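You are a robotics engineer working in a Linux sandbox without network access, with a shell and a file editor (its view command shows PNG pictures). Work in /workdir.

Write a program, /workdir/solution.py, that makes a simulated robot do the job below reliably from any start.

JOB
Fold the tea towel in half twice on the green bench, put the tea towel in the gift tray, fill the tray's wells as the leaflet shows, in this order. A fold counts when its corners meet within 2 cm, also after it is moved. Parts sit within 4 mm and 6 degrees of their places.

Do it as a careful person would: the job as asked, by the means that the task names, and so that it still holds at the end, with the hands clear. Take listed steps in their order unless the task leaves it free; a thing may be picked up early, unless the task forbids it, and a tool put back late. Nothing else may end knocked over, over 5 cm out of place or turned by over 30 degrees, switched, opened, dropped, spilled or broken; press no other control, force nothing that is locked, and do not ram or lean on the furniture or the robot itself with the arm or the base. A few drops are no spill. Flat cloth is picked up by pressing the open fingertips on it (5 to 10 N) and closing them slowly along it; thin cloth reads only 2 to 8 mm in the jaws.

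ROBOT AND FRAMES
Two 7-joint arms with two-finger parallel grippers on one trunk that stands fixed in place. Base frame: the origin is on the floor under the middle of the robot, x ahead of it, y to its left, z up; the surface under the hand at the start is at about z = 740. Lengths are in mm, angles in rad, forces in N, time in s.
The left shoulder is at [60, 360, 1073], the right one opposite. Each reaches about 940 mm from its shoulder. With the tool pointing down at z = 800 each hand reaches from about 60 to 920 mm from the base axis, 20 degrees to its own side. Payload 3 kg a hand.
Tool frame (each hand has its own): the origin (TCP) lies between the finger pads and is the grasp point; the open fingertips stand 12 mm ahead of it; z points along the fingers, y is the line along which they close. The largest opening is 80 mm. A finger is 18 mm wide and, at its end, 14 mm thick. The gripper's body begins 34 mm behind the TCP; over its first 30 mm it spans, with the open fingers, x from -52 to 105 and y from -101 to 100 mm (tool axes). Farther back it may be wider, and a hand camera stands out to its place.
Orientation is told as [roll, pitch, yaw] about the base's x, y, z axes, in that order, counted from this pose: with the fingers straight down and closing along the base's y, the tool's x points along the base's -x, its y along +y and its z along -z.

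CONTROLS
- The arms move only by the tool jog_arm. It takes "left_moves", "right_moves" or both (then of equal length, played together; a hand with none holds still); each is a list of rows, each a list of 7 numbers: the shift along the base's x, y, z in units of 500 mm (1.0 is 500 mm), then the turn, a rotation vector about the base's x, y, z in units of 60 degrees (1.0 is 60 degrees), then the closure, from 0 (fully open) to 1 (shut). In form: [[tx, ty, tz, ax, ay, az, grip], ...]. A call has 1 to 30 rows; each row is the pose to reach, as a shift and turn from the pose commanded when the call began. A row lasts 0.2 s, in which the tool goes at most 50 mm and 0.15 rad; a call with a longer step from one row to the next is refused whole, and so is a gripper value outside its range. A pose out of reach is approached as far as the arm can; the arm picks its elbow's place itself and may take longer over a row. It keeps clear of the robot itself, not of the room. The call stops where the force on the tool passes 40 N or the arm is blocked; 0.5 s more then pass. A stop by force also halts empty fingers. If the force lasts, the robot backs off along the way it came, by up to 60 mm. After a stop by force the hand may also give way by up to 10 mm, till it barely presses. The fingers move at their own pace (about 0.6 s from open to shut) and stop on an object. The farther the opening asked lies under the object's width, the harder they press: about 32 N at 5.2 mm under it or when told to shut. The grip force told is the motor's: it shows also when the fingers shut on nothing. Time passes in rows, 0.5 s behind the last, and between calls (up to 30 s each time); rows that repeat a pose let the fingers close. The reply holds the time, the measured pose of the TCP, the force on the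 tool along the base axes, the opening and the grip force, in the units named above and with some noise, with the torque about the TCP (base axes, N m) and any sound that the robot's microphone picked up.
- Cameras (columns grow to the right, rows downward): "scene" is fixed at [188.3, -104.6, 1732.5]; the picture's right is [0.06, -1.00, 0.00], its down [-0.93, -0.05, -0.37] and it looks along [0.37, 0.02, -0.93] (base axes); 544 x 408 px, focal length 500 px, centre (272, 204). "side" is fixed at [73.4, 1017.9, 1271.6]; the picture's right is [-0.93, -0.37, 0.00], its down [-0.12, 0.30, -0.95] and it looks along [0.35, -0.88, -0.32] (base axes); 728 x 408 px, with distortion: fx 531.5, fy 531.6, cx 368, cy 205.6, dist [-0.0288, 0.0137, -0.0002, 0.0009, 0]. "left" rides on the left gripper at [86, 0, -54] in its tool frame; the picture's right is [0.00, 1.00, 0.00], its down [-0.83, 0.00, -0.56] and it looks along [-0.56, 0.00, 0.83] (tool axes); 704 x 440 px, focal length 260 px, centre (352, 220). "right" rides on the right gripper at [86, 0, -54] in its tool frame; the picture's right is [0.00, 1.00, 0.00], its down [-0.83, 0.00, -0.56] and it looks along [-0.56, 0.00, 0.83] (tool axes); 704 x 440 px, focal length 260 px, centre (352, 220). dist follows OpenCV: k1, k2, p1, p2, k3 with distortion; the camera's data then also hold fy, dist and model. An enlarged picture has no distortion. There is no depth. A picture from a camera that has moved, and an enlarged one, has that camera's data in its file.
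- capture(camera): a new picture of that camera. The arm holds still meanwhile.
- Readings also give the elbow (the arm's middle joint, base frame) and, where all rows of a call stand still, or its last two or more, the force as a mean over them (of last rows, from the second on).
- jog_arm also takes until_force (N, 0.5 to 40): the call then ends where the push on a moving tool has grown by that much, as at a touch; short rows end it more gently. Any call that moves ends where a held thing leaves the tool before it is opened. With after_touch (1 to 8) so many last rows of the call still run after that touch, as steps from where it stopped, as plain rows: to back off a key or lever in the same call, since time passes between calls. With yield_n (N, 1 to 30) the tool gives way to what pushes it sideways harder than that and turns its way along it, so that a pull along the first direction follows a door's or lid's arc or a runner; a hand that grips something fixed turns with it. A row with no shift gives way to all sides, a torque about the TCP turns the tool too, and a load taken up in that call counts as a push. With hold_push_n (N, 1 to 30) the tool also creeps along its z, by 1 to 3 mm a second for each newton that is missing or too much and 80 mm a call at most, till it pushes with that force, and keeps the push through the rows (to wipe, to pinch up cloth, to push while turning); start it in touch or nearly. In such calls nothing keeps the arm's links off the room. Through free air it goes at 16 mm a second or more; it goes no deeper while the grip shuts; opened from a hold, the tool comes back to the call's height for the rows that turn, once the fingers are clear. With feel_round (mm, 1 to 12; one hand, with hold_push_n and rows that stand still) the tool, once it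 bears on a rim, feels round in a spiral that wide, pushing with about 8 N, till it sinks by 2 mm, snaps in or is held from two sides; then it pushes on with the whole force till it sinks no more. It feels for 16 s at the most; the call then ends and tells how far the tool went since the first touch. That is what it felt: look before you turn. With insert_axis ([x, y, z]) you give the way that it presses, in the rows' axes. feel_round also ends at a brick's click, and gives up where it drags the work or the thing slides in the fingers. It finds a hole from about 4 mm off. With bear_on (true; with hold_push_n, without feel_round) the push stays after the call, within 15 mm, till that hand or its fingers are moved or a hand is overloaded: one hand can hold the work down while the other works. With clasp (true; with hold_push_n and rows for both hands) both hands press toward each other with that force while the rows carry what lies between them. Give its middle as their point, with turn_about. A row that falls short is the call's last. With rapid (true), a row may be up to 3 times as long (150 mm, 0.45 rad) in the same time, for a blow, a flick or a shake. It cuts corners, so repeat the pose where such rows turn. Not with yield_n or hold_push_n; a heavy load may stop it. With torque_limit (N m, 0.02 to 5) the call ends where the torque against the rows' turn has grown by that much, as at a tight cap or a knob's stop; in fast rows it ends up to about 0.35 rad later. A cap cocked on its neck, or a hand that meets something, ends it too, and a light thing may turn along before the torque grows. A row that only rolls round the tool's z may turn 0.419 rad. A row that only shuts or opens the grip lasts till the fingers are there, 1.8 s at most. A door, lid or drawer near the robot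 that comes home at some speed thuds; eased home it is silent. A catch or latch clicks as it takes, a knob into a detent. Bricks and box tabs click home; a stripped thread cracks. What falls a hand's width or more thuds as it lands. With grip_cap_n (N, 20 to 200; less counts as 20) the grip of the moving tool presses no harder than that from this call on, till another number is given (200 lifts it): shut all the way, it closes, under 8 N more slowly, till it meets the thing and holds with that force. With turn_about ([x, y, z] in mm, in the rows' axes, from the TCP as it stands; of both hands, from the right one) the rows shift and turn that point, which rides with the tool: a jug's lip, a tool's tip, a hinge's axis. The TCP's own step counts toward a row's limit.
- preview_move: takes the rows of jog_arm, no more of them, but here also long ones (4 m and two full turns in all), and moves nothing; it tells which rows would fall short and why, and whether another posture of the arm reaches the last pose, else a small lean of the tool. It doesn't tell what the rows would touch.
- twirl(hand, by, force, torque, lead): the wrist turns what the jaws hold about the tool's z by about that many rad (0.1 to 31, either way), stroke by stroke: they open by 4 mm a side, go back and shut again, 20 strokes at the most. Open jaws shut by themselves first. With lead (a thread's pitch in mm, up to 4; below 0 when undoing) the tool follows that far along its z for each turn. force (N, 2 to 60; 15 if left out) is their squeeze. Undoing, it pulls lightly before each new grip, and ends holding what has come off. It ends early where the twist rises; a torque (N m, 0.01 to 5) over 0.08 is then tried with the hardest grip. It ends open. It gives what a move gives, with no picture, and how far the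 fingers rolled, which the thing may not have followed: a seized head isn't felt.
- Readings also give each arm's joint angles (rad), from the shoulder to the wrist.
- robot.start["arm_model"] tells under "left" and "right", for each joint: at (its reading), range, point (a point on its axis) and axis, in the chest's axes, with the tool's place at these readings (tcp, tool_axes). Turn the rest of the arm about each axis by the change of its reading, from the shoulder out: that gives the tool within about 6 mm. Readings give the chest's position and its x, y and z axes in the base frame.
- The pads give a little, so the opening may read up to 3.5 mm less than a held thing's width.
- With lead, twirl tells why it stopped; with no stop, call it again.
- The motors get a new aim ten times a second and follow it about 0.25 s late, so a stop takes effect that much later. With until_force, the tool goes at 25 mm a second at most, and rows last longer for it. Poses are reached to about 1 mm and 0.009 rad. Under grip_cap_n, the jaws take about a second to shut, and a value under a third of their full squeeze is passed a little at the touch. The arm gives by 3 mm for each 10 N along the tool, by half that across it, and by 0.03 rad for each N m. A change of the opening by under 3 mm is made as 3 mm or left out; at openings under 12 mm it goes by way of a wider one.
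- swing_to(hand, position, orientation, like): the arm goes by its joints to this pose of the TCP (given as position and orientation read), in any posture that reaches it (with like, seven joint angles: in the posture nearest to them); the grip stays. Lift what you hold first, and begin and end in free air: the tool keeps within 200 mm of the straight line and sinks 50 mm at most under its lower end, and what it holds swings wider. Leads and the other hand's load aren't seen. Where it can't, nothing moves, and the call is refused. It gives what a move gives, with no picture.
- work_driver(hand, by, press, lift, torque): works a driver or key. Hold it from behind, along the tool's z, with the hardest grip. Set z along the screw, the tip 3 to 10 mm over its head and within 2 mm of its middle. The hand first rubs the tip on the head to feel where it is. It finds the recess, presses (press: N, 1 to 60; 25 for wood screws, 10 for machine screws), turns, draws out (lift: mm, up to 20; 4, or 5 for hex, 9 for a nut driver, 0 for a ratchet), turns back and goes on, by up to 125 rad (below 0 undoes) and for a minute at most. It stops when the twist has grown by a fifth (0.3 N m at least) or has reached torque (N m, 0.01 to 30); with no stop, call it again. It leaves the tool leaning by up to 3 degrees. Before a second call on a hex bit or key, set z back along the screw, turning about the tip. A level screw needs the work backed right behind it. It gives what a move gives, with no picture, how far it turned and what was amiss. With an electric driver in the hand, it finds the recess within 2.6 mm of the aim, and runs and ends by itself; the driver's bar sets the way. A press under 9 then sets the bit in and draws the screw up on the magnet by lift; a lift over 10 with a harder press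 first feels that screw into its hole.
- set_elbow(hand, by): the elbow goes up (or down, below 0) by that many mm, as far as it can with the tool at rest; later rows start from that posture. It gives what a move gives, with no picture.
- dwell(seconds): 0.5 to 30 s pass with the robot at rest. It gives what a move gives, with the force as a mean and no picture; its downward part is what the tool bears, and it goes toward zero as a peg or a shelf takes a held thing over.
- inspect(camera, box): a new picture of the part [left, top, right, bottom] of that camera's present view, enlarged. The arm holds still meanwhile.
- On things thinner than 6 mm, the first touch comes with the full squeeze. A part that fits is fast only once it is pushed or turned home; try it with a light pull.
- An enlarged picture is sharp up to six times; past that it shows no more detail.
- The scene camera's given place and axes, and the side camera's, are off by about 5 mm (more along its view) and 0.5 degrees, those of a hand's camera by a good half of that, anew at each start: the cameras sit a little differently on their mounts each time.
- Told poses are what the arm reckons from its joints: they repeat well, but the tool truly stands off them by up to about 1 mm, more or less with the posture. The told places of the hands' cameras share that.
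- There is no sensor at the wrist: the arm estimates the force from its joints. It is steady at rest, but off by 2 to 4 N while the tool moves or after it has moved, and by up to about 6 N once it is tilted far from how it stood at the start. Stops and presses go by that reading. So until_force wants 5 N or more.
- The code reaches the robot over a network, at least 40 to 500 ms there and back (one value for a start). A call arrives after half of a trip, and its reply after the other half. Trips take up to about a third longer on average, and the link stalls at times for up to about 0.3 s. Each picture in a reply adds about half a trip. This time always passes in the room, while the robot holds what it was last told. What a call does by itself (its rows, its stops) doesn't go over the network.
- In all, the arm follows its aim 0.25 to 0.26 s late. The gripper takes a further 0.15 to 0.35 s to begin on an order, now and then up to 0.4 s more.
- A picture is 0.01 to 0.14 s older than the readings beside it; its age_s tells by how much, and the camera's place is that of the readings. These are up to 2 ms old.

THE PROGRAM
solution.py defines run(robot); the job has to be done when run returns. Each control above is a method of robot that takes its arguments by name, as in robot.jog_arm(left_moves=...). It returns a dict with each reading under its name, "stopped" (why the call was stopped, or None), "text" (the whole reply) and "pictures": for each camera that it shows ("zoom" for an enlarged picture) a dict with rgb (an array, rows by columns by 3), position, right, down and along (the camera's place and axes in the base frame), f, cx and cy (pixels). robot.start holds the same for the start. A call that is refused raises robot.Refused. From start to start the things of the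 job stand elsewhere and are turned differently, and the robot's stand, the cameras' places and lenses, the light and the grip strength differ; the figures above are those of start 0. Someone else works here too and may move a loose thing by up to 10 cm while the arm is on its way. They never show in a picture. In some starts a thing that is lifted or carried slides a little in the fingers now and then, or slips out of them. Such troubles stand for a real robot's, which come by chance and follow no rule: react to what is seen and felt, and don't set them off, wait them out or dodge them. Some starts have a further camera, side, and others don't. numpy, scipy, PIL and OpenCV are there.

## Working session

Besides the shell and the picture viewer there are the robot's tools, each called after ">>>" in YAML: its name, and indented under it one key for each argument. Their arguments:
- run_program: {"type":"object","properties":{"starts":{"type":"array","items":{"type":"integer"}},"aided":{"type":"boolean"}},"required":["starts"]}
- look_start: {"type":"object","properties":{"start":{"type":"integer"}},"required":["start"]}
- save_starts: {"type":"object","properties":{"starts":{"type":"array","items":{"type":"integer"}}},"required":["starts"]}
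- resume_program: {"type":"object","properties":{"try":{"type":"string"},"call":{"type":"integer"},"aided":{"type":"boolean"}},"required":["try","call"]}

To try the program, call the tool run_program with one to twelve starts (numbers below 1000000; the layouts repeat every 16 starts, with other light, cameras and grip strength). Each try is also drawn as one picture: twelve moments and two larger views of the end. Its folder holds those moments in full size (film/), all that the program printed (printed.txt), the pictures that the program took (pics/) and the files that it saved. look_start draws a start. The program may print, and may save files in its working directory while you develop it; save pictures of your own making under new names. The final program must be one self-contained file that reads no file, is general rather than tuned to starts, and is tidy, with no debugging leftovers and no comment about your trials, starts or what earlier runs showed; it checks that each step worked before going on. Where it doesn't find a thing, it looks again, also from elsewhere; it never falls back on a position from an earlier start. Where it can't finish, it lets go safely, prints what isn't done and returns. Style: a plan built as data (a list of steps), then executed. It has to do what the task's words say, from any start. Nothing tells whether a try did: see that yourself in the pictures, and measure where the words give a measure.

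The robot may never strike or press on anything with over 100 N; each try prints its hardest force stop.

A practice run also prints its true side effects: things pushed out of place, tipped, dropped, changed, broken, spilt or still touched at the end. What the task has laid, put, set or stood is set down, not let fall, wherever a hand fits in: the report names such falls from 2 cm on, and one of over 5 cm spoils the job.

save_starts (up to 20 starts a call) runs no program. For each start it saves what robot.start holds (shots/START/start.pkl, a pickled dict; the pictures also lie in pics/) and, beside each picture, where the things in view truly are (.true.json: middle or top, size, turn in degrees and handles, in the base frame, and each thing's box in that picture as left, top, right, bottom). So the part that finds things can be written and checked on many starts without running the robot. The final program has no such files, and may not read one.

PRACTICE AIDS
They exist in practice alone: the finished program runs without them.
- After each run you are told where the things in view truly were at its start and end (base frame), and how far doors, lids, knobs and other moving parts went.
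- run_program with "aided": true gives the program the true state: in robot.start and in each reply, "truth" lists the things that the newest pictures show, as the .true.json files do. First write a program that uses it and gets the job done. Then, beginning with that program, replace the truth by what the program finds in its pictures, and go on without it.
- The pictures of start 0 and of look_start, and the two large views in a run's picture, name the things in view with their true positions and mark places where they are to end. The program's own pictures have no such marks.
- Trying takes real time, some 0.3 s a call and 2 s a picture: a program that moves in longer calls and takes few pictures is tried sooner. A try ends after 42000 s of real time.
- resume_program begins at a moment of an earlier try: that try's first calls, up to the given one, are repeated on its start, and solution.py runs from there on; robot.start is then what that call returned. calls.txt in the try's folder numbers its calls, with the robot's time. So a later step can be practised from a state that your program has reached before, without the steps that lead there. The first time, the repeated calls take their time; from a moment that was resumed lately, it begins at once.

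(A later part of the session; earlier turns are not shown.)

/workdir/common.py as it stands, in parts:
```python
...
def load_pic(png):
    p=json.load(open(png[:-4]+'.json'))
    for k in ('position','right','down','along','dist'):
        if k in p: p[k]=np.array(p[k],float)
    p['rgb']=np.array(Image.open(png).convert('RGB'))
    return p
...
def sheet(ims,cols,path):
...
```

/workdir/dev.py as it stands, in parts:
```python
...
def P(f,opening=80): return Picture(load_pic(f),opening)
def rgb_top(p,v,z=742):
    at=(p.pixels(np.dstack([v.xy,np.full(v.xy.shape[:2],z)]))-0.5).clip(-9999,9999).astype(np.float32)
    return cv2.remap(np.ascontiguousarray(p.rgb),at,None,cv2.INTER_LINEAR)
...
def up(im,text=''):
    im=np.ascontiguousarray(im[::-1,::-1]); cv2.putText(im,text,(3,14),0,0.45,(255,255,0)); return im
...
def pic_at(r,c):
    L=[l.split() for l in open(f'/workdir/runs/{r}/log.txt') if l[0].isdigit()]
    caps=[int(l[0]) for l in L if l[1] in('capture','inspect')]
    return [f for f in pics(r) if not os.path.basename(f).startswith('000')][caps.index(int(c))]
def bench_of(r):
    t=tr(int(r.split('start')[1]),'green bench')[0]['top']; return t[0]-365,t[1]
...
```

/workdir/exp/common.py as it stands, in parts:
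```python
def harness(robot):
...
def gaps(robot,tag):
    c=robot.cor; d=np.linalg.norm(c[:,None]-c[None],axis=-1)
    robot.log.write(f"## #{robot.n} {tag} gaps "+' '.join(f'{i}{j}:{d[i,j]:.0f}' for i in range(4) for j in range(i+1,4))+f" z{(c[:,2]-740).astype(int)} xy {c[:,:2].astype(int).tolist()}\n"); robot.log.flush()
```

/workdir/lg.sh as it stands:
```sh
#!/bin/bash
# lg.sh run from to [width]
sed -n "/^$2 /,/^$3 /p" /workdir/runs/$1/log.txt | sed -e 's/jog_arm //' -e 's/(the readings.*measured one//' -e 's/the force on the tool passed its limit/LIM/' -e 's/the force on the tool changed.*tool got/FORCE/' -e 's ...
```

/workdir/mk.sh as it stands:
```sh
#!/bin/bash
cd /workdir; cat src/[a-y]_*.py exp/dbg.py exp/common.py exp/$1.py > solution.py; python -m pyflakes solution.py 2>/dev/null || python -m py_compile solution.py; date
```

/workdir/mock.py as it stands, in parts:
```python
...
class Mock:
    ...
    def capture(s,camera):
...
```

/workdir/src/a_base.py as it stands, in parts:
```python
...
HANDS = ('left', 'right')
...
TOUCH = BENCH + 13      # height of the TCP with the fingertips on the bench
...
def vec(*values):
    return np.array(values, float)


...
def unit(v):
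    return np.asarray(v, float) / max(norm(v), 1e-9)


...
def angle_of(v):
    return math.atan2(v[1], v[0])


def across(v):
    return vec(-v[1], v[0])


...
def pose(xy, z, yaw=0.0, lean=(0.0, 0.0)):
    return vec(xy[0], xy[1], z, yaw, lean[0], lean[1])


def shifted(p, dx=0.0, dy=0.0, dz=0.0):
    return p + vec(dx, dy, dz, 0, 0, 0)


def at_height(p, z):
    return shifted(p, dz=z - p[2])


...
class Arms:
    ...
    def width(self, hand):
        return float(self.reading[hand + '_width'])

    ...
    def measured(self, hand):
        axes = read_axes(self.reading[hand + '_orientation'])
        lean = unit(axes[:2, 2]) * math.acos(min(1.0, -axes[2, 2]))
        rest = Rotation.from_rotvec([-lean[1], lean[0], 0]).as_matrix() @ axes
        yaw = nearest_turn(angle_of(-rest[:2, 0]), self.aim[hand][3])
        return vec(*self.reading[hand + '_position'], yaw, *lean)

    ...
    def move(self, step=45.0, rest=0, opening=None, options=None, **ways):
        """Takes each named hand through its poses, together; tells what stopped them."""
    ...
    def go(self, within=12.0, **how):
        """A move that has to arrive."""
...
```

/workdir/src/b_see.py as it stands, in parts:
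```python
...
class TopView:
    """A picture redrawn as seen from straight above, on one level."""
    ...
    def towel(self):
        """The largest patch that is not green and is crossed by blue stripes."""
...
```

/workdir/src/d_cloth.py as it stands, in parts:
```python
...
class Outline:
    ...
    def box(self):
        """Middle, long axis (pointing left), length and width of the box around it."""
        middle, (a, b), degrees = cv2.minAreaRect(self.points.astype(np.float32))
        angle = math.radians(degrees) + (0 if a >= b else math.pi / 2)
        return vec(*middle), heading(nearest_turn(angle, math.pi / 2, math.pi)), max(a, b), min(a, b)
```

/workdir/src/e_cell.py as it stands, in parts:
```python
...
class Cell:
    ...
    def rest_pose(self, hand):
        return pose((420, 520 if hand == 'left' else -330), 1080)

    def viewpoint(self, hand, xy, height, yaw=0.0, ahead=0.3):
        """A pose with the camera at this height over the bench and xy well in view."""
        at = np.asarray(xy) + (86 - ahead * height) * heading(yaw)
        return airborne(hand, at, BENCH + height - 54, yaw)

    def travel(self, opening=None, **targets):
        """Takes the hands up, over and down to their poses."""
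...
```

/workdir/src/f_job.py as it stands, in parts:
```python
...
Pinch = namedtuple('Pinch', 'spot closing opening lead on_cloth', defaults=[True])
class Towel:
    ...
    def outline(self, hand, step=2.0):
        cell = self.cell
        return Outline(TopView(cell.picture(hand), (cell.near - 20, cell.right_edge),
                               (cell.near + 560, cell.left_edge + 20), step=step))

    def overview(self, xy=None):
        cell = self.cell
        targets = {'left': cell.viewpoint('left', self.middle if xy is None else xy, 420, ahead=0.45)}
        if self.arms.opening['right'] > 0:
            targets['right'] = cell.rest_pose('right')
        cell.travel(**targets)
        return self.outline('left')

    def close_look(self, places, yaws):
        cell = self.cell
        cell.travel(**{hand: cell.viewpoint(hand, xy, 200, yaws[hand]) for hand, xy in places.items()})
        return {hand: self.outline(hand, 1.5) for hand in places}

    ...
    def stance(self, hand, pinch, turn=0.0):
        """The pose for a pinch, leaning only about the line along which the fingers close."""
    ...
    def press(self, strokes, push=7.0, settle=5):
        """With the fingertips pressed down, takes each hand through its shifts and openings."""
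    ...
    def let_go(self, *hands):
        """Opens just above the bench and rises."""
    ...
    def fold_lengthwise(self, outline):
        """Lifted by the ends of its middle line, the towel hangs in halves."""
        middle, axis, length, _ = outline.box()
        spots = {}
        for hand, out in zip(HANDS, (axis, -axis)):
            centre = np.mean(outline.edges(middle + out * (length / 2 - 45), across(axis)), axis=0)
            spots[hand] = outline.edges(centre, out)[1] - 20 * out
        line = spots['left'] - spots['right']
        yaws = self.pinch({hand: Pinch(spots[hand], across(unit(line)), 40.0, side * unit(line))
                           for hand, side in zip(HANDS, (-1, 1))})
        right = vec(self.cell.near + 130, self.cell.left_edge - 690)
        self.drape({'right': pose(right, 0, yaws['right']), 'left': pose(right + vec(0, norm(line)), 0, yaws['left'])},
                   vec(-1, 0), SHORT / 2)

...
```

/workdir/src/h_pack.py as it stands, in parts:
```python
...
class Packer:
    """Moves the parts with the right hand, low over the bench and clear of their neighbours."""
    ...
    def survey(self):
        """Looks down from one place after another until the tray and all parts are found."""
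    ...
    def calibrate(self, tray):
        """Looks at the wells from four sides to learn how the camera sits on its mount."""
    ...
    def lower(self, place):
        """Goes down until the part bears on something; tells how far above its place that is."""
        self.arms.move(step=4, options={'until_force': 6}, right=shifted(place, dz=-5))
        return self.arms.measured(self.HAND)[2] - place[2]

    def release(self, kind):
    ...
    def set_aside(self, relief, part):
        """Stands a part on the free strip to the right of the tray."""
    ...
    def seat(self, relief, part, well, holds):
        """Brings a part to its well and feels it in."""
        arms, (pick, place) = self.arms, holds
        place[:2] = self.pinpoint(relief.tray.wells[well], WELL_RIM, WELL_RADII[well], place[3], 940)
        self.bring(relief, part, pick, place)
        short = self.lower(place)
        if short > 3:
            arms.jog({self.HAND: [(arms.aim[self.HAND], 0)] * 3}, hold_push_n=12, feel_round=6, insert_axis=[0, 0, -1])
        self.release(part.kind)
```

```bash
cd /workdir && python - <<'E'
p='/workdir/src/h_pack.py'; s=open(p).read()
s=s.replace('''        self.arms.move(step=4, options={'until_force': 6}, right=shifted(place, dz=-5))
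        return self.arms.measured(self.HAND)[2] - place[2]
''','''        for force in 6, 10:
            self.arms.move(step=4, options={'until_force': force}, right=shifted(place, dz=-5))
            short = self.arms.measured(self.HAND)[2] - place[2]
            if short < 3:
                break
        return short
''')
s=s.replace("feel_round=6","feel_round=4")
open(p,'w').write(s)
p='/workdir/src/e_cell.py'; s=open(p).read()
s=s.replace("return pose((420, 520 if hand == 'left' else -330), 1080)","return pose((380, 660) if hand == 'left' else (420, -330), 1080)")
open(p,'w').write(s)
p='/workdir/src/f_job.py'; s=open(p).read()
a=s.index('    def overview'); b=s.index('    def close_look')
s=s[:a]+'''    def overview(self, xy=None, height=420.0):
        """The outline from above, by the right hand's camera unless that hand holds the towel."""
        cell = self.cell
        xy = self.middle if xy is None else xy
        if self.arms.opening['right'] == 0:
            cell.travel(left=cell.viewpoint('left', xy, height, ahead=0.45))
            return self.outline('left')
        cell.travel(left=cell.rest_pose('left'),
                    right=cell.viewpoint('right', (xy[0], min(xy[1], self.right_y + 130)), height, ahead=0.5))
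        return self.outline('right', 1.5)

'''+s[b:]
s=s.replace("right = vec(self.cell.near + 130, self.cell.left_edge - 690)","right = vec(self.cell.near + 130, self.right_y + 20)")
open(p,'w').write(s)
E
cat >> exp/common.py <<'E'
def prepare(robot,cell,t):
    K=Packer(cell); R=K.survey(); K.calibrate(R.tray)
    for _ in range(5):
        way=[p for p in R.parts if p.xy[0]<cell.near+440 and p.xy[1]>t.right_y-140]
        if not way: break
        K.set_aside(R,max(way,key=lambda p:(p.kind.height,p.xy[1]))); R=K.survey()
    return K,R
def tryPinch(robot,t,hand,spot,closing,w,push,rows,tag,undo=True):
    A=t.arms; st=t.stance(hand,Pinch(spot,closing,w,closing)); A.opening[hand]=w; t.cell.travel(**{hand:st})
    t.press({hand:[(vec(0,0),w*(1-(i+1)/rows)) for i in range(rows)]},push=push)
    w1=A.width(hand); z=A.measured(hand)[2]
    gaps(robot,f'{tag} w{w} push{push} rows{rows} -> {w1} z{z:.1f} top {robot.T["tea towel"][0]["top_z"]}')
    if undo:
        t.press({hand:[(vec(0,0),w*(i+1)/4) for i in range(4)]},push=push,settle=2); A.move(**{hand:shifted(A.aim[hand],dz=50)})
E
cat > exp/f2.py <<'E'
def run(robot):
    robot,cell,t,A,note,look,flat=harness(robot)
    t.let_go(*HANDS)
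    K,R=prepare(robot,cell,t)
    o=look()
    t.fold_lengthwise(o); o=look(); gaps(robot,'fold1'); A.move(right=shifted(A.aim['right'],dz=5)); gaps(robot,'RESUME')
    cell.travel(right=cell.rest_pose('right'))
    m,ax,L,W=o.box(); n=-across(ax)
    for s,d,c,w,push,rows in ((0,0,ax,80,7,8),(120,0,ax,80,12,8),(-120,-45,ax,72,7,2),(0,0,ax,72,7,2),(120,0,ax,80,4,8),(-120,0,n,80,7,8)):
        tryPinch(robot,t,'left',m+s*ax+d*n,c,w,push,rows,f'at {s} {d}')
    o=look(); gaps(robot,'end')
E
./mk.sh f2
```

```text
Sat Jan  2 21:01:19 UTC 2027
```

>>> resume_program:
  try: "026_start22"
  call: 100
  aided: true

```text
start 22: the program ran to its end; ended at 426 s after 61 calls; force stops 0; side effects: none; picture: runs/030_start22/film.png
truly, at the start (base frame, mm): tea towel middle [489.0, 156.0, 758.0], its own corners [[401.0, 120.0, 741.0], [460.0, 44.0, 741.0], [519.0, 269.0, 741.0], [532.0, 320.0, 741.0]], 28% lying open; green bench top [695.0, -50.0, 740.0], turned 90.0 degrees; gift tray top [500.0, -293.0, 744.0], turned 90.0 degrees; copper cup middle [791.0, -47.0, 770.0], turned 67.0 degrees; copper cup middle [595.0, -81.0, 770.0], turned 21.0 degrees; tea tin middle [729.0, -365.0, 775.0], turned -179.0 degrees; pocket flask middle [743.0, -196.0, 820.0], turned 31.0 degrees; gift tray middle [500.0, -330.0, 757.0], turned -90.0 degrees
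truly, at the end (base frame, mm): tea towel middle [530.0, 312.0, 744.0], its own corners [[591.0, 97.0, 741.0], [602.0, 113.0, 748.0], [601.0, 512.0, 749.0], [612.0, 516.0, 744.0]], 46% lying open; green bench top [695.0, -50.0, 740.0], turned 90.0 degrees; gift tray top [500.0, -293.0, 744.0], turned 90.0 degrees; copper cup middle [791.0, -47.0, 770.0], turned 67.0 degrees; copper cup middle [595.0, -81.0, 770.0], turned 21.0 degrees; tea tin middle [729.0, -365.0, 775.0], turned -179.0 degrees; pocket flask middle [743.0, -196.0, 820.0], turned 31.0 degrees
```

```bash
cd /workdir && R=$(ls -t runs | head -1); echo $R; grep '^##' runs/$R/log.txt
```

```text
030_start22
##    look #25 box 461 323 area 101 open 0.97 near -1 far 2 R 2 L 1 skew 10 z[7 0 0 0]
##    look #33 box 468 167 area 53 open 0.52 near -11 far 6 R 309 L 305 skew 1 z[0 3 7 2]
## #33 fold1 gaps 01:13 02:461 03:453 12:452 13:444 23:15 z[1 8 4 3] xy [[605, 57], [611, 66], [595, 518], [608, 510]]
## #34 RESUME gaps 01:13 02:461 03:453 12:452 13:444 23:15 z[1 8 4 3] xy [[605, 57], [611, 66], [595, 518], [608, 510]]
## #37 at 0 0 w80 push7 rows8 -> 3.4 z754.5 top 777.0 gaps 01:15 02:399 03:402 12:387 13:390 23:11 z[1 8 6 3] xy [[602, 84], [608, 96], [596, 483], [606, 486]]
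## #41 at 120 0 w80 push12 rows8 -> 3.1 z754.3 top 784.0 gaps 01:12 02:388 03:395 12:379 13:386 23:33 z[ 1  7 29  1] xy [[601, 97], [607, 106], [584, 484], [600, 492]]
## #45 at -120 -45 w72 push7 rows2 -> 3.6 z754.6 top 773.0 gaps 01:16 02:427 03:433 12:417 13:423 23:11 z[4 5 9 3] xy [[551, 84], [564, 93], [603, 508], [611, 513]]
## #49 at 0 0 w72 push7 rows2 -> 6.7 z754.4 top 774.0 gaps 01:18 02:376 03:381 12:361 13:366 23:10 z[3 9 9 3] xy [[595, 112], [603, 127], [603, 488], [610, 493]]
## #53 at 120 0 w80 push4 rows8 -> 4.2 z754.6 top 780.0 gaps 01:17 02:377 03:383 12:363 13:369 23:15 z[ 3  8 10  4] xy [[595, 102], [603, 116], [596, 479], [608, 485]]
## #57 at -120 0 w80 push7 rows8 -> 3.9 z755.2 top 782.0 gaps 01:18 02:415 03:420 12:397 13:402 23:13 z[1 3 9 4] xy [[562, 99], [568, 116], [601, 512], [612, 516]]
##    look #61 box 423 176 area 47 open 0.46 near 35 far 47 R 301 L 308 skew 21 z[0 8 7 3]
## #61 end gaps 01:21 02:415 03:420 12:399 13:403 23:13 z[1 8 9 4] xy [[591, 97], [602, 113], [601, 512], [612, 516]]
```

```bash
cd /workdir && cp -r runs/030_start22 data/ && ./lg.sh 030_start22 1 3 | grep -A1 '^[0-9]' | grep '^ ' ; grep -m1 '^      ' runs/030_start22/log.txt; ./lg.sh 030_start22 24 33; python - <<'E'
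from dev import *
ims=[]
for r,c in (('030_start22',25),('030_start22',33)):
    p=P(pic_at(r,c)); X0,by=bench_of(r)
    v=TopView(p,(X0-10,by+70),(X0+390,by+620),step=0.8)
    im=outline(np.clip(rgb_top(p,v)*1.3,0,255).astype(np.uint8),v.towel())
    ims.append(up(im,r))
sheet(ims,2,'v/a.png')
E
```

```text
      [371 51 748] [689 64 741] [682 512 741] [363 502 741] open 0.97 top 749.0
24 look>overview>travel t=298  | l [380 659 1079] F[-1 -1 0] w79.8 | r [429 188 1106] F[-2 -2 1] w80.1
25 capture look>overview>outline
##    look #25 box 461 323 area 101 open 0.97 near -1 far 2 R 2 L 1 skew 10 z[7 0 0 0]
26 fold_lengthwise>pinch>travel t=303  | l [524 487 757] F[-0 -0 0] w39.8 | r [532 75 758] F[-1 -2 1] w40.0
27 fold_lengthwise>pinch>press t=314  | l [525 487 754] F[-2 -0 8] w3.1 | r [532 76 754] F[-1 0 7] w2.8
      [388 51 746] [675 64 741] [655 520 741] [379 506 741] open 0.9 top 764.0
28 fold_lengthwise>drape>lift t=317  | l [681 491 933] F[-1 -2 -1] w2.8 | r [682 77 931] F[-1 -1 -2] w2.8
      [657 60 774] [684 66 773] [674 521 795] [673 513 775] open 0.12 top 934.0
29 fold_lengthwise>drape t=320  | l [462 490 771] F[-1 0 0] w2.8 | r [462 77 768] F[-2 0 0] w2.8
      [605 57 741] [611 66 748] [593 520 742] [607 512 743] open 0.51 top 771.0
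30 fold_lengthwise>drape>set_jaws t=321  | l [462 490 770] F[-2 0 0] w39.8 | r [462 77 768] F[-2 -0 0] w39.8
      [605 57 741] [611 66 748] [595 518 744] [608 511 743] open 0.52 top 759.0
31 fold_lengthwise>drape t=323  | l [411 491 840] F[0 1 0] w39.8 | r [411 76 838] F[-0 -0 -1] w39.8
32 look>overview>travel t=327  | l [380 660 1080] F[-0 0 -0] w39.8 | r [428 187 1104] F[-1 -0 -1] w39.8
33 capture look>overview>outline
```

View /workdir/v/a.png

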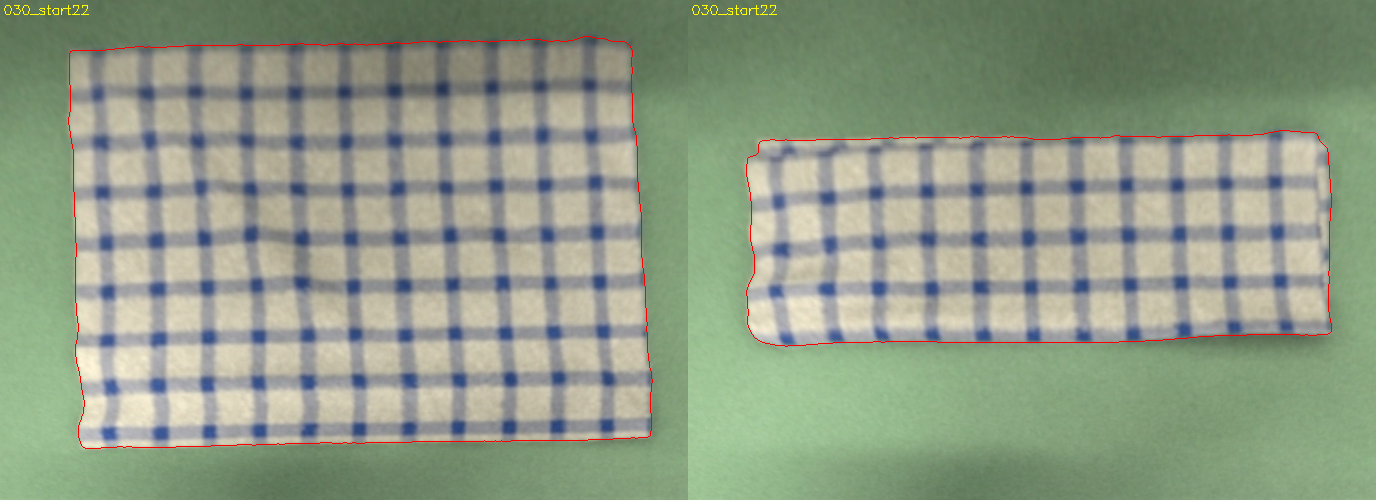

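```bash
cd /workdir && for r in runs/01[1-5]_*; do echo == $r; grep -E -A1 'pinch\]|lift\]|lay\]|TEST|up\]' $r/printed.txt | grep -vE '^--' | sed -e 's/t=.* | r/r/' | cut -c1-130 | tail -32; done
```

```text
== runs/011_start0
[pinch] r [556 51 753] F[0 -0 8] w2.7
      [357 1 744] [334 306 758] [722 366 741] [761 50 741] open 0.91 top 758.0
[lift] r [699 49 999] F[2 -0 1] w2.7
      [693 16 782] [673 320 783] [693 348 790] [693 34 783] open 0.07 top 1003.0
[lay] r [390 49 761] F[2 1 1] w2.7
      [580 17 741] [583 335 741] [584 351 741] [593 34 744] open 0.48 top 765.0
[up] r [389 49 849] F[1 -0 0] w55.4
      [580 17 741] [583 335 741] [584 351 742] [593 34 744] open 0.5 top 758.0
== runs/012_start0
[pinch] r [352 172 753] F[-0 1 7] w2.2
      [329 41 744] [326 293 758] [753 345 741] [775 66 741] open 0.88 top 762.0
[lift] r [370 249 933] F[2 0 1] w2.2
      [336 246 784] [365 273 788] [786 251 778] [775 252 779] open 0.14 top 938.0
[lay] r [370 49 774] F[-0 0 2] w2.2
      [326 167 741] [356 177 760] [781 203 745] [777 198 744] open 0.48 top 791.0
[up] r [370 50 861] F[1 0 -0] w56.4
      [326 167 741] [356 178 760] [781 203 744] [777 198 744] open 0.51 top 773.0
[pinch] r [560 107 753] F[1 -0 8] w2.4
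      [335 166 741] [365 177 760] [770 199 744] [768 195 743] open 0.47 top 774.0
[lift] r [700 106 998] F[0 -1 -0] w2.4
      [622 124 741] [688 170 788] [719 145 762] [679 72 755] open 0.11 top 1001.0
[lay] r [389 105 762] F[1 0 2] w2.4
      [542 121 741] [566 161 741] [607 150 741] [610 34 741] open 0.23 top 788.0
[up] r [390 106 849] F[0 0 3] w56.0
      [543 121 741] [567 161 741] [609 150 741] [612 35 741] open 0.24 top 786.0
== runs/013_start0
[pinch] r [391 158 803] F[1 1 1] w0.0
      [580 17 741] [583 335 741] [584 351 742] [593 34 744] open 0.5 top 758.0
[lift] r [390 160 810] F[-0 1 1] w0.0
      [580 17 741] [583 335 741] [584 351 742] [593 34 744] open 0.5 top 758.0
[lay] r [391 164 813] F[0 0 1] w0.0
      [580 17 741] [583 335 741] [584 351 742] [593 34 744] open 0.5 top 758.0
[up] r [390 163 915] F[1 -1 0] w55.7
      [580 17 741] [583 335 741] [584 351 742] [593 34 744] open 0.5 top 758.0
== runs/014_start0
TEST 70 7 3
[over] r [485 184 790] F[1 -0 1] w69.4
[pinch] r [486 185 754] F[1 -1 6] w9.5
      [565 38 741] [579 321 741] [578 335 744] [593 57 741] open 0.43 top 774.0
[unpinch] r [486 186 753] F[-0 0 6] w69.9
      [568 18 741] [583 337 741] [586 352 743] [598 37 741] open 0.49 top 756.0
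[up] r [485 182 829] F[0 0 1] w70.3
      [568 18 741] [583 337 741] [586 352 743] [598 37 741] open 0.49 top 756.0
TEST 40 14 3
[over] r [483 184 789] F[0 0 0] w40.3
[pinch] r [485 187 753] F[0 1 14] w2.1
      [566 23 741] [581 334 741] [579 343 745] [592 49 741] open 0.46 top 769.0
[unpinch] r [484 186 753] F[0 2 14] w38.8
      [567 9 741] [581 327 741] [583 340 744] [593 34 741] open 0.48 top 763.0
[up] r [483 184 823] F[1 -0 -0] w40.3
      [567 9 741] [581 327 741] [583 340 744] [593 34 741] open 0.48 top 763.0
TEST 70 14 6
[over] r [481 178 790] F[2 -0 1] w70.3
[pinch] r [483 179 753] F[1 -2 14] w5.0
      [567 33 741] [568 313 741] [570 326 743] [588 62 741] open 0.39 top 778.0
[unpinch] r [482 179 753] F[1 1 14] w68.7
      [567 11 741] [583 326 741] [589 339 744] [590 39 741] open 0.47 top 762.0
[up] r [480 176 825] F[2 1 0] w69.4
      [567 11 741] [583 326 741] [589 339 744] [590 39 741] open 0.47 top 762.0
== runs/015_start0
[pinch] r [561 107 753] F[1 1 6] w5.2
      [345 167 741] [375 178 760] [755 200 744] [751 195 744] open 0.45 top 774.0
[lift] r [700 106 999] F[-0 0 0] w3.6
      [710 163 757] [680 175 787] [717 183 791] [716 173 792] open 0.06 top 1007.0
[lay] r [399 106 769] F[1 -0 2] w3.6
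      [623 164 746] [576 177 741] [600 193 755] [597 181 758] open 0.25 top 781.0
[up] r [339 106 849] F[0 -0 1] w39.6
      [624 164 746] [576 177 741] [601 192 756] [597 180 759] open 0.26 top 777.0
```

```bash
cd /workdir && cat > exp/f3.py <<'E'
def run(robot):
    robot,cell,t,A,note,look,flat=harness(robot)
    A.move(left=cell.rest_pose('left')); robot.capture(camera='right')
    for k,(off,w,inset,push,rows) in enumerate(((0,40,20,7,2),(0,40,20,7,2),(60,30,20,7,2),(-60,40,40,7,2),(30,56,25,7,3),(-30,40,20,7,8),(90,40,30,12,2),(0,56,30,7,3))):
        c=robot.cor[:,:2].copy(); mR=(c[0]+c[1])/2; mL=(c[2]+c[3])/2; e=unit(mL-mR); n=-across(e)
        sp={'right':mR+inset*e+off*n,'left':mL-inset*e+off*n}
        st={'right':pose(sp['right'],TOUCH+4,angle_of(e)),'left':pose(sp['left'],TOUCH+4,angle_of(-e))}
        A.opening.update(left=w,right=w)
        A.go(step=40,**{h:[at_height(st[h],max(A.aim[h][2],790)),at_height(st[h],790),st[h]] for h in HANDS},rest=1)
        t.press({h:[(vec(0,0),w*(1-(i+1)/rows)) for i in range(rows)] for h in HANDS},push=push,settle=3)
        d=(robot.cor[:,:2]-c)@n; wl,wr=A.width('left'),A.width('right')
        q={h:A.measured(h)[:2] for h in HANDS}; cc=robot.cor[:,:2]
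        robot.log.write(f"## #{robot.n} off{off} w{w} in{inset} push{push} rows{rows}: R {d[0]:.0f} {d[1]:.0f} w{wr} asym {((cc[0]+cc[1])/2-q['right'])@n+off:.1f} | L {d[3]:.0f} {d[2]:.0f} w{wl} asym {((cc[2]+cc[3])/2-q['left'])@n+off:.1f} top {robot.T['tea towel'][0]['top_z']}\n")
        for h in HANDS: robot.capture(camera=h)
        t.press({h:[(vec(0,0),(w+6)*(i+1)/2) for i in range(2)] for h in HANDS},push=push,settle=1)
        A.move(**{h:shifted(A.aim[h],dz=35) for h in HANDS})
        robot.log.write(f"##     after {flat()}\n")
E
./mk.sh f3; grep -h -B1 'press t=' runs/026_start22/log.txt | grep -oE '^[0-9]+ .* t=[0-9]+' | head -20 | cut -c1-80
```

```text
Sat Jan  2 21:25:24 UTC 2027
9 jog_arm take_tips>pinch>press t=15
30 jog_arm take_tips>pinch>travel t=66
31 jog_arm take_tips>pinch>press t=73
44 jog_arm take_hem>pinch>travel t=105
45 jog_arm take_hem>pinch>press t=113
54 jog_arm take_tips>pinch>travel t=132
55 jog_arm take_tips>pinch>press t=140
62 jog_arm take_tips>pinch>travel t=160
63 jog_arm take_tips>pinch>press t=168
78 jog_arm take_tips>pinch>travel t=196
79 jog_arm take_tips>pinch>press t=204
94 jog_arm take_hem>pinch>press t=237
98 jog_arm smooth_out>press t=251
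105 jog_arm take_hem>pinch>travel t=266
106 jog_arm take_hem>pinch>press t=270
130 jog_arm take_tips>pinch>travel t=325
131 jog_arm take_tips>pinch>press t=329
146 jog_arm take_tips>pinch>travel t=359
147 jog_arm take_tips>pinch>press t=366
```

>>> resume_program:
  try: "026_start22"
  call: 100
  aided: true

```text
start 22: the program ran to its end; ended at 368 s after 53 calls; force stops 1, the hardest at 58 N; side effects: none; picture: runs/031_start22/film.png
truly, at the start (base frame, mm): tea towel middle [489.0, 156.0, 758.0], its own corners [[401.0, 120.0, 741.0], [460.0, 44.0, 741.0], [519.0, 269.0, 741.0], [532.0, 320.0, 741.0]], 28% lying open; green bench top [695.0, -50.0, 740.0], turned 90.0 degrees; gift tray top [500.0, -293.0, 744.0], turned 90.0 degrees; copper cup middle [791.0, -47.0, 770.0], turned 67.0 degrees; copper cup middle [595.0, -81.0, 770.0], turned 21.0 degrees; tea tin middle [729.0, -365.0, 775.0], turned -179.0 degrees; pocket flask middle [743.0, -196.0, 820.0], turned 31.0 degrees; gift tray middle [500.0, -330.0, 757.0], turned -90.0 degrees
truly, at the end (base frame, mm): tea towel middle [526.0, 286.0, 742.0], its own corners [[382.0, 59.0, 748.0], [695.0, 71.0, 741.0], [665.0, 520.0, 744.0], [358.0, 498.0, 741.0]], 95% lying open; green bench top [695.0, -50.0, 740.0], turned 90.0 degrees; copper cup middle [791.0, -47.0, 770.0], turned 67.0 degrees; copper cup middle [595.0, -81.0, 770.0], turned 21.0 degrees; tea tin middle [729.0, -365.0, 775.0], turned -179.0 degrees; pocket flask middle [743.0, -196.0, 820.0], turned 31.0 degrees; gift leaflet middle [949.0, -79.0, 873.0], turned -87.0 degrees
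```

```bash
cd /workdir && R=$(ls -t runs | head -1); echo $R; cp -r runs/$R data/; grep '^##' runs/$R/log.txt; tail -3 runs/$R/printed.txt
```

```text
031_start22
## #7 off0 w40 in20 push7 rows2: R 16 -16 w2.8 asym -0.8 | L 17 -17 w2.8 asym -0.1 top 760.0
##     after open 0.97 near 5 far 6 R 1 L 3 skew 6 z[6 0 0 1]
## #13 off0 w40 in20 push7 rows2: R 17 -18 w2.8 asym 1.1 | L 17 -16 w2.8 asym 1.6 top 762.0
##     after open 0.96 near 5 far 8 R 3 L 2 skew 4 z[6 0 0 2]
## #19 off60 w30 in20 push7 rows2: R 1 -3 w0.0 asym -1.0 | L 4 -4 w0.0 asym -0.1 top 750.0
##     after open 0.97 near -2 far 9 R 4 L -0 skew 6 z[6 0 0 1]
## #25 off-60 w40 in40 push7 rows2: R 20 -13 w2.2 asym 4.7 | L 19 -15 w2.2 asym 2.6 top 757.0
##     after open 0.93 near 2 far -3 R 18 L 16 skew 4 z[5 0 0 1]
## #31 off30 w56 in25 push7 rows3: R 9 -15 w2.2 asym -4.1 | L 12 -12 w2.8 asym -0.6 top 757.0
##     after open 0.96 near 4 far 6 R 6 L 4 skew -1 z[6 0 0 0]
## #37 off-30 w40 in20 push7 rows8: R 15 -16 w2.5 asym 0.3 | L 16 -15 w2.5 asym 1.5 top 757.0
##     after open 0.94 near 9 far -3 R 17 L 16 skew 2 z[6 0 0 1]
## #43 off90 w40 in30 push12 rows2: R 3 -15 w2.5 asym -7.1 | L 1 -17 w2.2 asym -7.9 top 757.0
##     after open 0.94 near 4 far -3 R 16 L 14 skew 3 z[6 0 0 1]
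## #49 off0 w56 in30 push7 rows3: R 13 -13 w2.2 asym 1.5 | L 28 -27 w2.8 asym 2.3 top 770.0
##     after open 0.95 near 10 far -0 R 7 L 12 skew -3 z[7 0 0 3]
```

```bash
cd /workdir && python - <<'E'
from dev import *
r='031_start22'
sheet([load_pic(pic_at(r,c))['rgb'] for c in (8,9,44,50)],2,'v/a.png')
E
grep -n LIM <(./lg.sh 031_start22 1 53)
```

```text
79:48  t=357 stopped in row 6 (right hand): LIM at 58 N  | l [511 478 756] F[-0 1 0] w56.0 | r [531 89 754] F[-2 -2 2] w56.3
```

View /workdir/v/a.png

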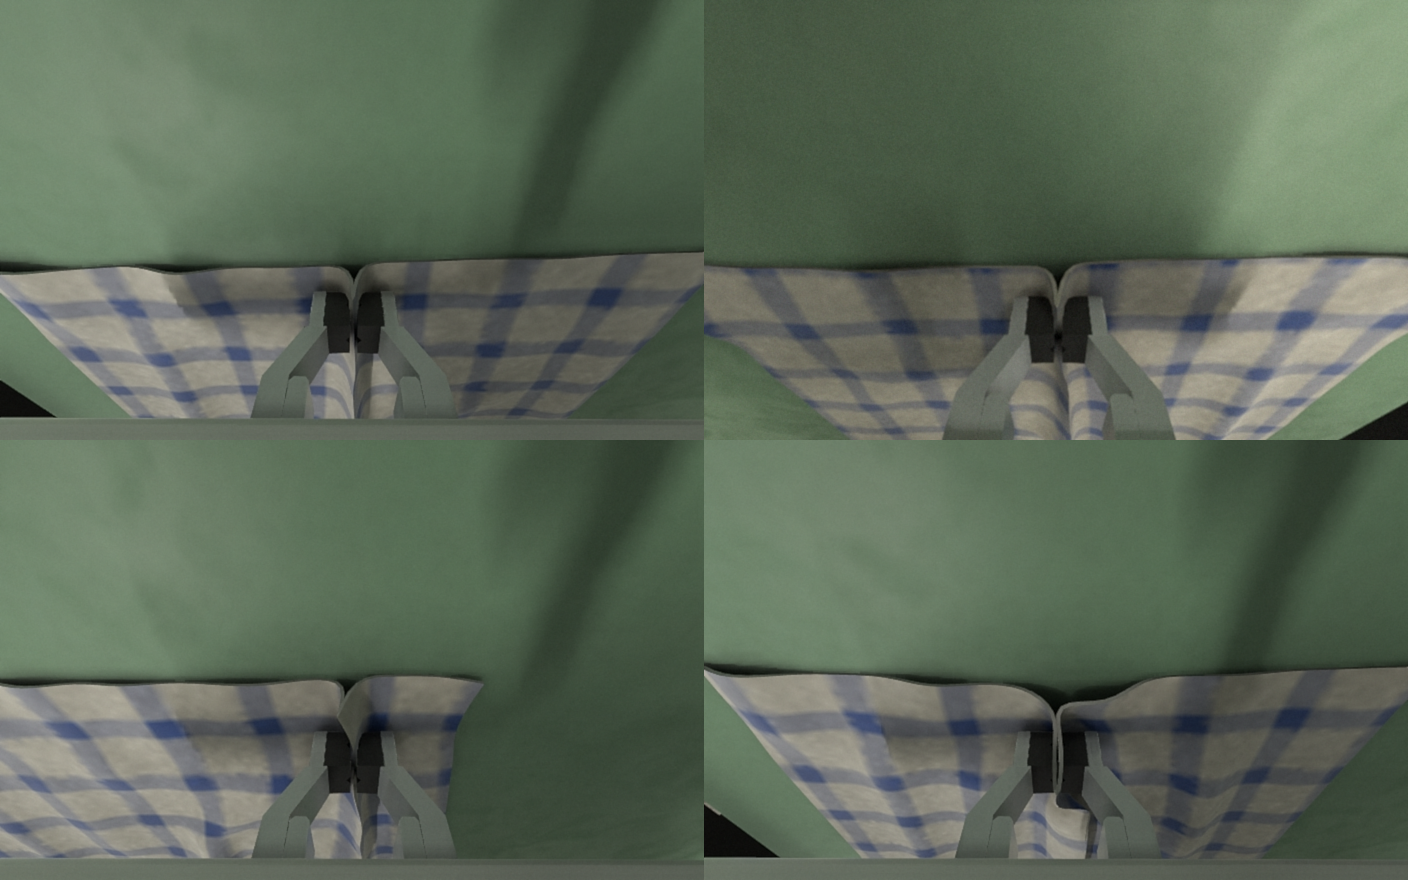

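```bash
cd /workdir && wc -l src/*.py exp/*.py && cat mk.sh && cat src/a_base.py
```

```text
  188 src/a_base.py
  124 src/b_see.py
  106 src/c_parts.py
   89 src/d_cloth.py
   45 src/e_cell.py
  248 src/f_job.py
  173 src/h_pack.py
   30 exp/common.py
   29 exp/dbg.py
   14 exp/e1.py
   28 exp/e10.py
   20 exp/e11.py
   13 exp/e12.py
   15 exp/e13.py
   20 exp/e14.py
   29 exp/e2.py
   31 exp/e3.py
   17 exp/e4.py
   12 exp/e5.py
   12 exp/e6.py
   19 exp/e7.py
   18 exp/e8.py
   21 exp/e9.py
   16 exp/f1.py
   11 exp/f2.py
   17 exp/f3.py
  118 exp/lib.py
   34 exp/p1.py
   21 exp/s1.py
   24 exp/s2.py
   11 exp/t1.py
   41 exp/t2.py
   17 exp/t3.py
   33 exp/t4.py
 1644 total
#!/bin/bash
cd /workdir; cat src/[a-y]_*.py exp/dbg.py exp/common.py exp/$1.py > solution.py; python -m pyflakes solution.py 2>/dev/null || python -m py_compile solution.py; date
"""Fold the tea towel twice, lay it in the gift tray and fill the tray's wells.

Lengths are in mm and angles in rad, in the base frame.  A pose is the vector
[x, y, z, yaw, lean_x, lean_y]: the hand is turned by yaw about the vertical
and its fingers then swing from straight down towards (lean_x, lean_y).
"""
import math
from collections import namedtuple

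import cv2
import numpy as np
from scipy import ndimage, optimize, signal
from scipy.spatial.transform import Rotation

HANDS = ('left', 'right')
SHOULDER = {'left': np.array([60.0, 360.0]), 'right': np.array([60.0, -360.0])}
BENCH = 740.0           # height of the bench top
TOUCH = BENCH + 13      # height of the TCP with the fingertips on the bench
REACH = 765.0           # from the shoulder, fingers straight down on the bench
WRIST_TRAVEL = 2.65     # to either side of its middle
FINGERS_DOWN = np.diag([-1.0, 1.0, -1.0])


class Trouble(Exception):
    """A step did not have the effect that it should have."""


# ---------------------------------------------------------------- geometry

def vec(*values):
    return np.array(values, float)


def norm(v):
    return float(np.linalg.norm(v))


def unit(v):
    return np.asarray(v, float) / max(norm(v), 1e-9)


def heading(angle):
    return vec(math.cos(angle), math.sin(angle))


def angle_of(v):
    return math.atan2(v[1], v[0])


def across(v):
    return vec(-v[1], v[0])


def nearest_turn(angle, to, period=2 * math.pi):
    return angle + period * round((to - angle) / period)


def pose(xy, z, yaw=0.0, lean=(0.0, 0.0)):
    return vec(xy[0], xy[1], z, yaw, lean[0], lean[1])


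def shifted(p, dx=0.0, dy=0.0, dz=0.0):
    return p + vec(dx, dy, dz, 0, 0, 0)


def at_height(p, z):
    return shifted(p, dz=z - p[2])


def tool_axes(p):
    turn = Rotation.from_rotvec([p[5], -p[4], 0]) * Rotation.from_rotvec([0, 0, p[3]])
    return turn.as_matrix() @ FINGERS_DOWN


def read_axes(orientation):
    return Rotation.from_euler('xyz', orientation).as_matrix() @ FINGERS_DOWN


def reach_limits(z):
    """How near to and far from its shoulder a hand gets at this height, fingers straight down."""
    return (np.interp(z, [760, 830, 980, 1100], [250, 325, 325, 200]),
            np.interp(z, [900, 1100, 1250, 1350], [REACH, 735, 665, 595]))


def within_reach(hand, p):
    out = p[:2] - SHOULDER[hand]
    nearest, farthest = reach_limits(p[2])
    return nearest - 25 < norm(out) - 170 * p[4:] @ unit(out) < farthest + 5


def airborne(hand, xy, z, yaw=0.0):
    """A pose that leans outwards or inwards as far as the arm needs to get there."""
    out = np.asarray(xy, float) - SHOULDER[hand]
    lean = (norm(out) - np.clip(norm(out), *reach_limits(z))) / 200
    return pose(xy, z, yaw, unit(out) * np.clip(lean, -0.5, 0.7))


def easy_yaw(hand, xy):
    """The yaw that has the wrist in the middle of its travel."""
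    return angle_of(np.asarray(xy)[:2] - SHOULDER[hand]) + (-0.785 if hand == 'left' else 0.785)


# ---------------------------------------------------------------- the robot

class Arms:
    """Moves the hands along poses and keeps their latest readings."""

    def __init__(self, robot):
        self.robot = robot
        self.reading = dict(robot.start)
        self.aim = {hand: pose((0, 0), 0) for hand in HANDS}
        self.aim = {hand: self.measured(hand) for hand in HANDS}
        self.opening = {hand: 80.0 if self.width(hand) > 40 else 0.0 for hand in HANDS}

    def width(self, hand):
        return float(self.reading[hand + '_width'])

    def force(self, hand):
        return np.array(self.reading[hand + '_ft_force'], float)

    def measured(self, hand):
        axes = read_axes(self.reading[hand + '_orientation'])
        lean = unit(axes[:2, 2]) * math.acos(min(1.0, -axes[2, 2]))
        rest = Rotation.from_rotvec([-lean[1], lean[0], 0]).as_matrix() @ axes
        yaw = nearest_turn(angle_of(-rest[:2, 0]), self.aim[hand][3])
        return vec(*self.reading[hand + '_position'], yaw, *lean)

    def jog(self, steps, **options):
        """One call: steps maps a hand to its rows, each a pose and an opening."""
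        moves = {}
        for hand, rows in steps.items():
            start = self.aim[hand]
            back = tool_axes(start).T
            moves[hand + '_moves'] = [
                [*map(float, (p[:3] - start[:3]) / 500),
                 *map(float, Rotation.from_matrix(tool_axes(p) @ back).as_rotvec() / (math.pi / 3)),
                 float(np.clip(1 - opening / 80, 0, 1))]
                for p, opening in rows]
        reply = self.robot.jog_arm(**moves, **options)
        self.reading.update(reply)
        cut_short = reply['stopped'] or 'hold_push_n' in options or 'out of reach' in reply['text']
        for hand, rows in steps.items():
            self.aim[hand], self.opening[hand] = rows[-1][0].copy(), rows[-1][1]
            here = self.measured(hand)
            if 'hold_push_n' in options:
                self.aim[hand] = shifted(here, dz=-0.3 * max(0.0, self.force(hand)[2]))
            elif cut_short or norm(here[:3] - self.aim[hand][:3]) > 8:
                self.aim[hand] = here
        return reply['stopped']

    def move(self, step=45.0, rest=0, opening=None, options=None, **ways):
        """Takes each named hand through its poses, together; tells what stopped them."""
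        ways = {hand: [self.aim[hand], *np.atleast_2d(way)] for hand, way in ways.items()}
        rows = {hand: [] for hand in ways}
        for leg in range(1, len(next(iter(ways.values())))):
            spans = [way[leg] - way[leg - 1] for way in ways.values()]
            count = max(math.ceil(max(norm(s[:3]) / step, (abs(s[3]) + norm(s[4:])) / 0.14, 1))
                        for s in spans)
            for hand, span in zip(ways, spans):
                rows[hand] += [ways[hand][leg - 1] + span * (i + 1) / count for i in range(count)]
        for hand in rows:
            width = self.opening[hand] if opening is None else opening
            rows[hand] = [(p, width) for p in rows[hand] + rows[hand][-1:] * rest]
        while any(rows.values()):
            count = min(30, *(self.rows_in_one_call(hand, rows[hand]) for hand in rows))
            stopped = self.jog({hand: rows[hand][:count] for hand in rows}, **(options or {}))
            if stopped:
                return stopped
            rows = {hand: rows[hand][count:] for hand in rows}
            if any(r and norm(r[0][0][:3] - self.aim[hand][:3]) > 49 for hand, r in rows.items()):
                return 'out of reach'
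        return None

    def rows_in_one_call(self, hand, rows):
        turned = [abs(p[3] - self.aim[hand][3]) > 2.6 for p, _ in rows]
        return turned.index(True) if any(turned) else len(rows)

    def go(self, within=12.0, **how):
        """A move that has to arrive."""
        stopped = self.move(**how)
        for hand in HANDS:
            if hand in how:
                miss = norm(self.measured(hand)[:3] - np.atleast_2d(how[hand])[-1][:3])
                if miss > within:
                    raise Trouble(f'the {hand} hand stayed {miss:.0f} mm short: {stopped}')

    def set_jaws(self, opening, *hands, **options):
        self.jog({hand: [(self.aim[hand], opening)] for hand in hands}, **options)
```

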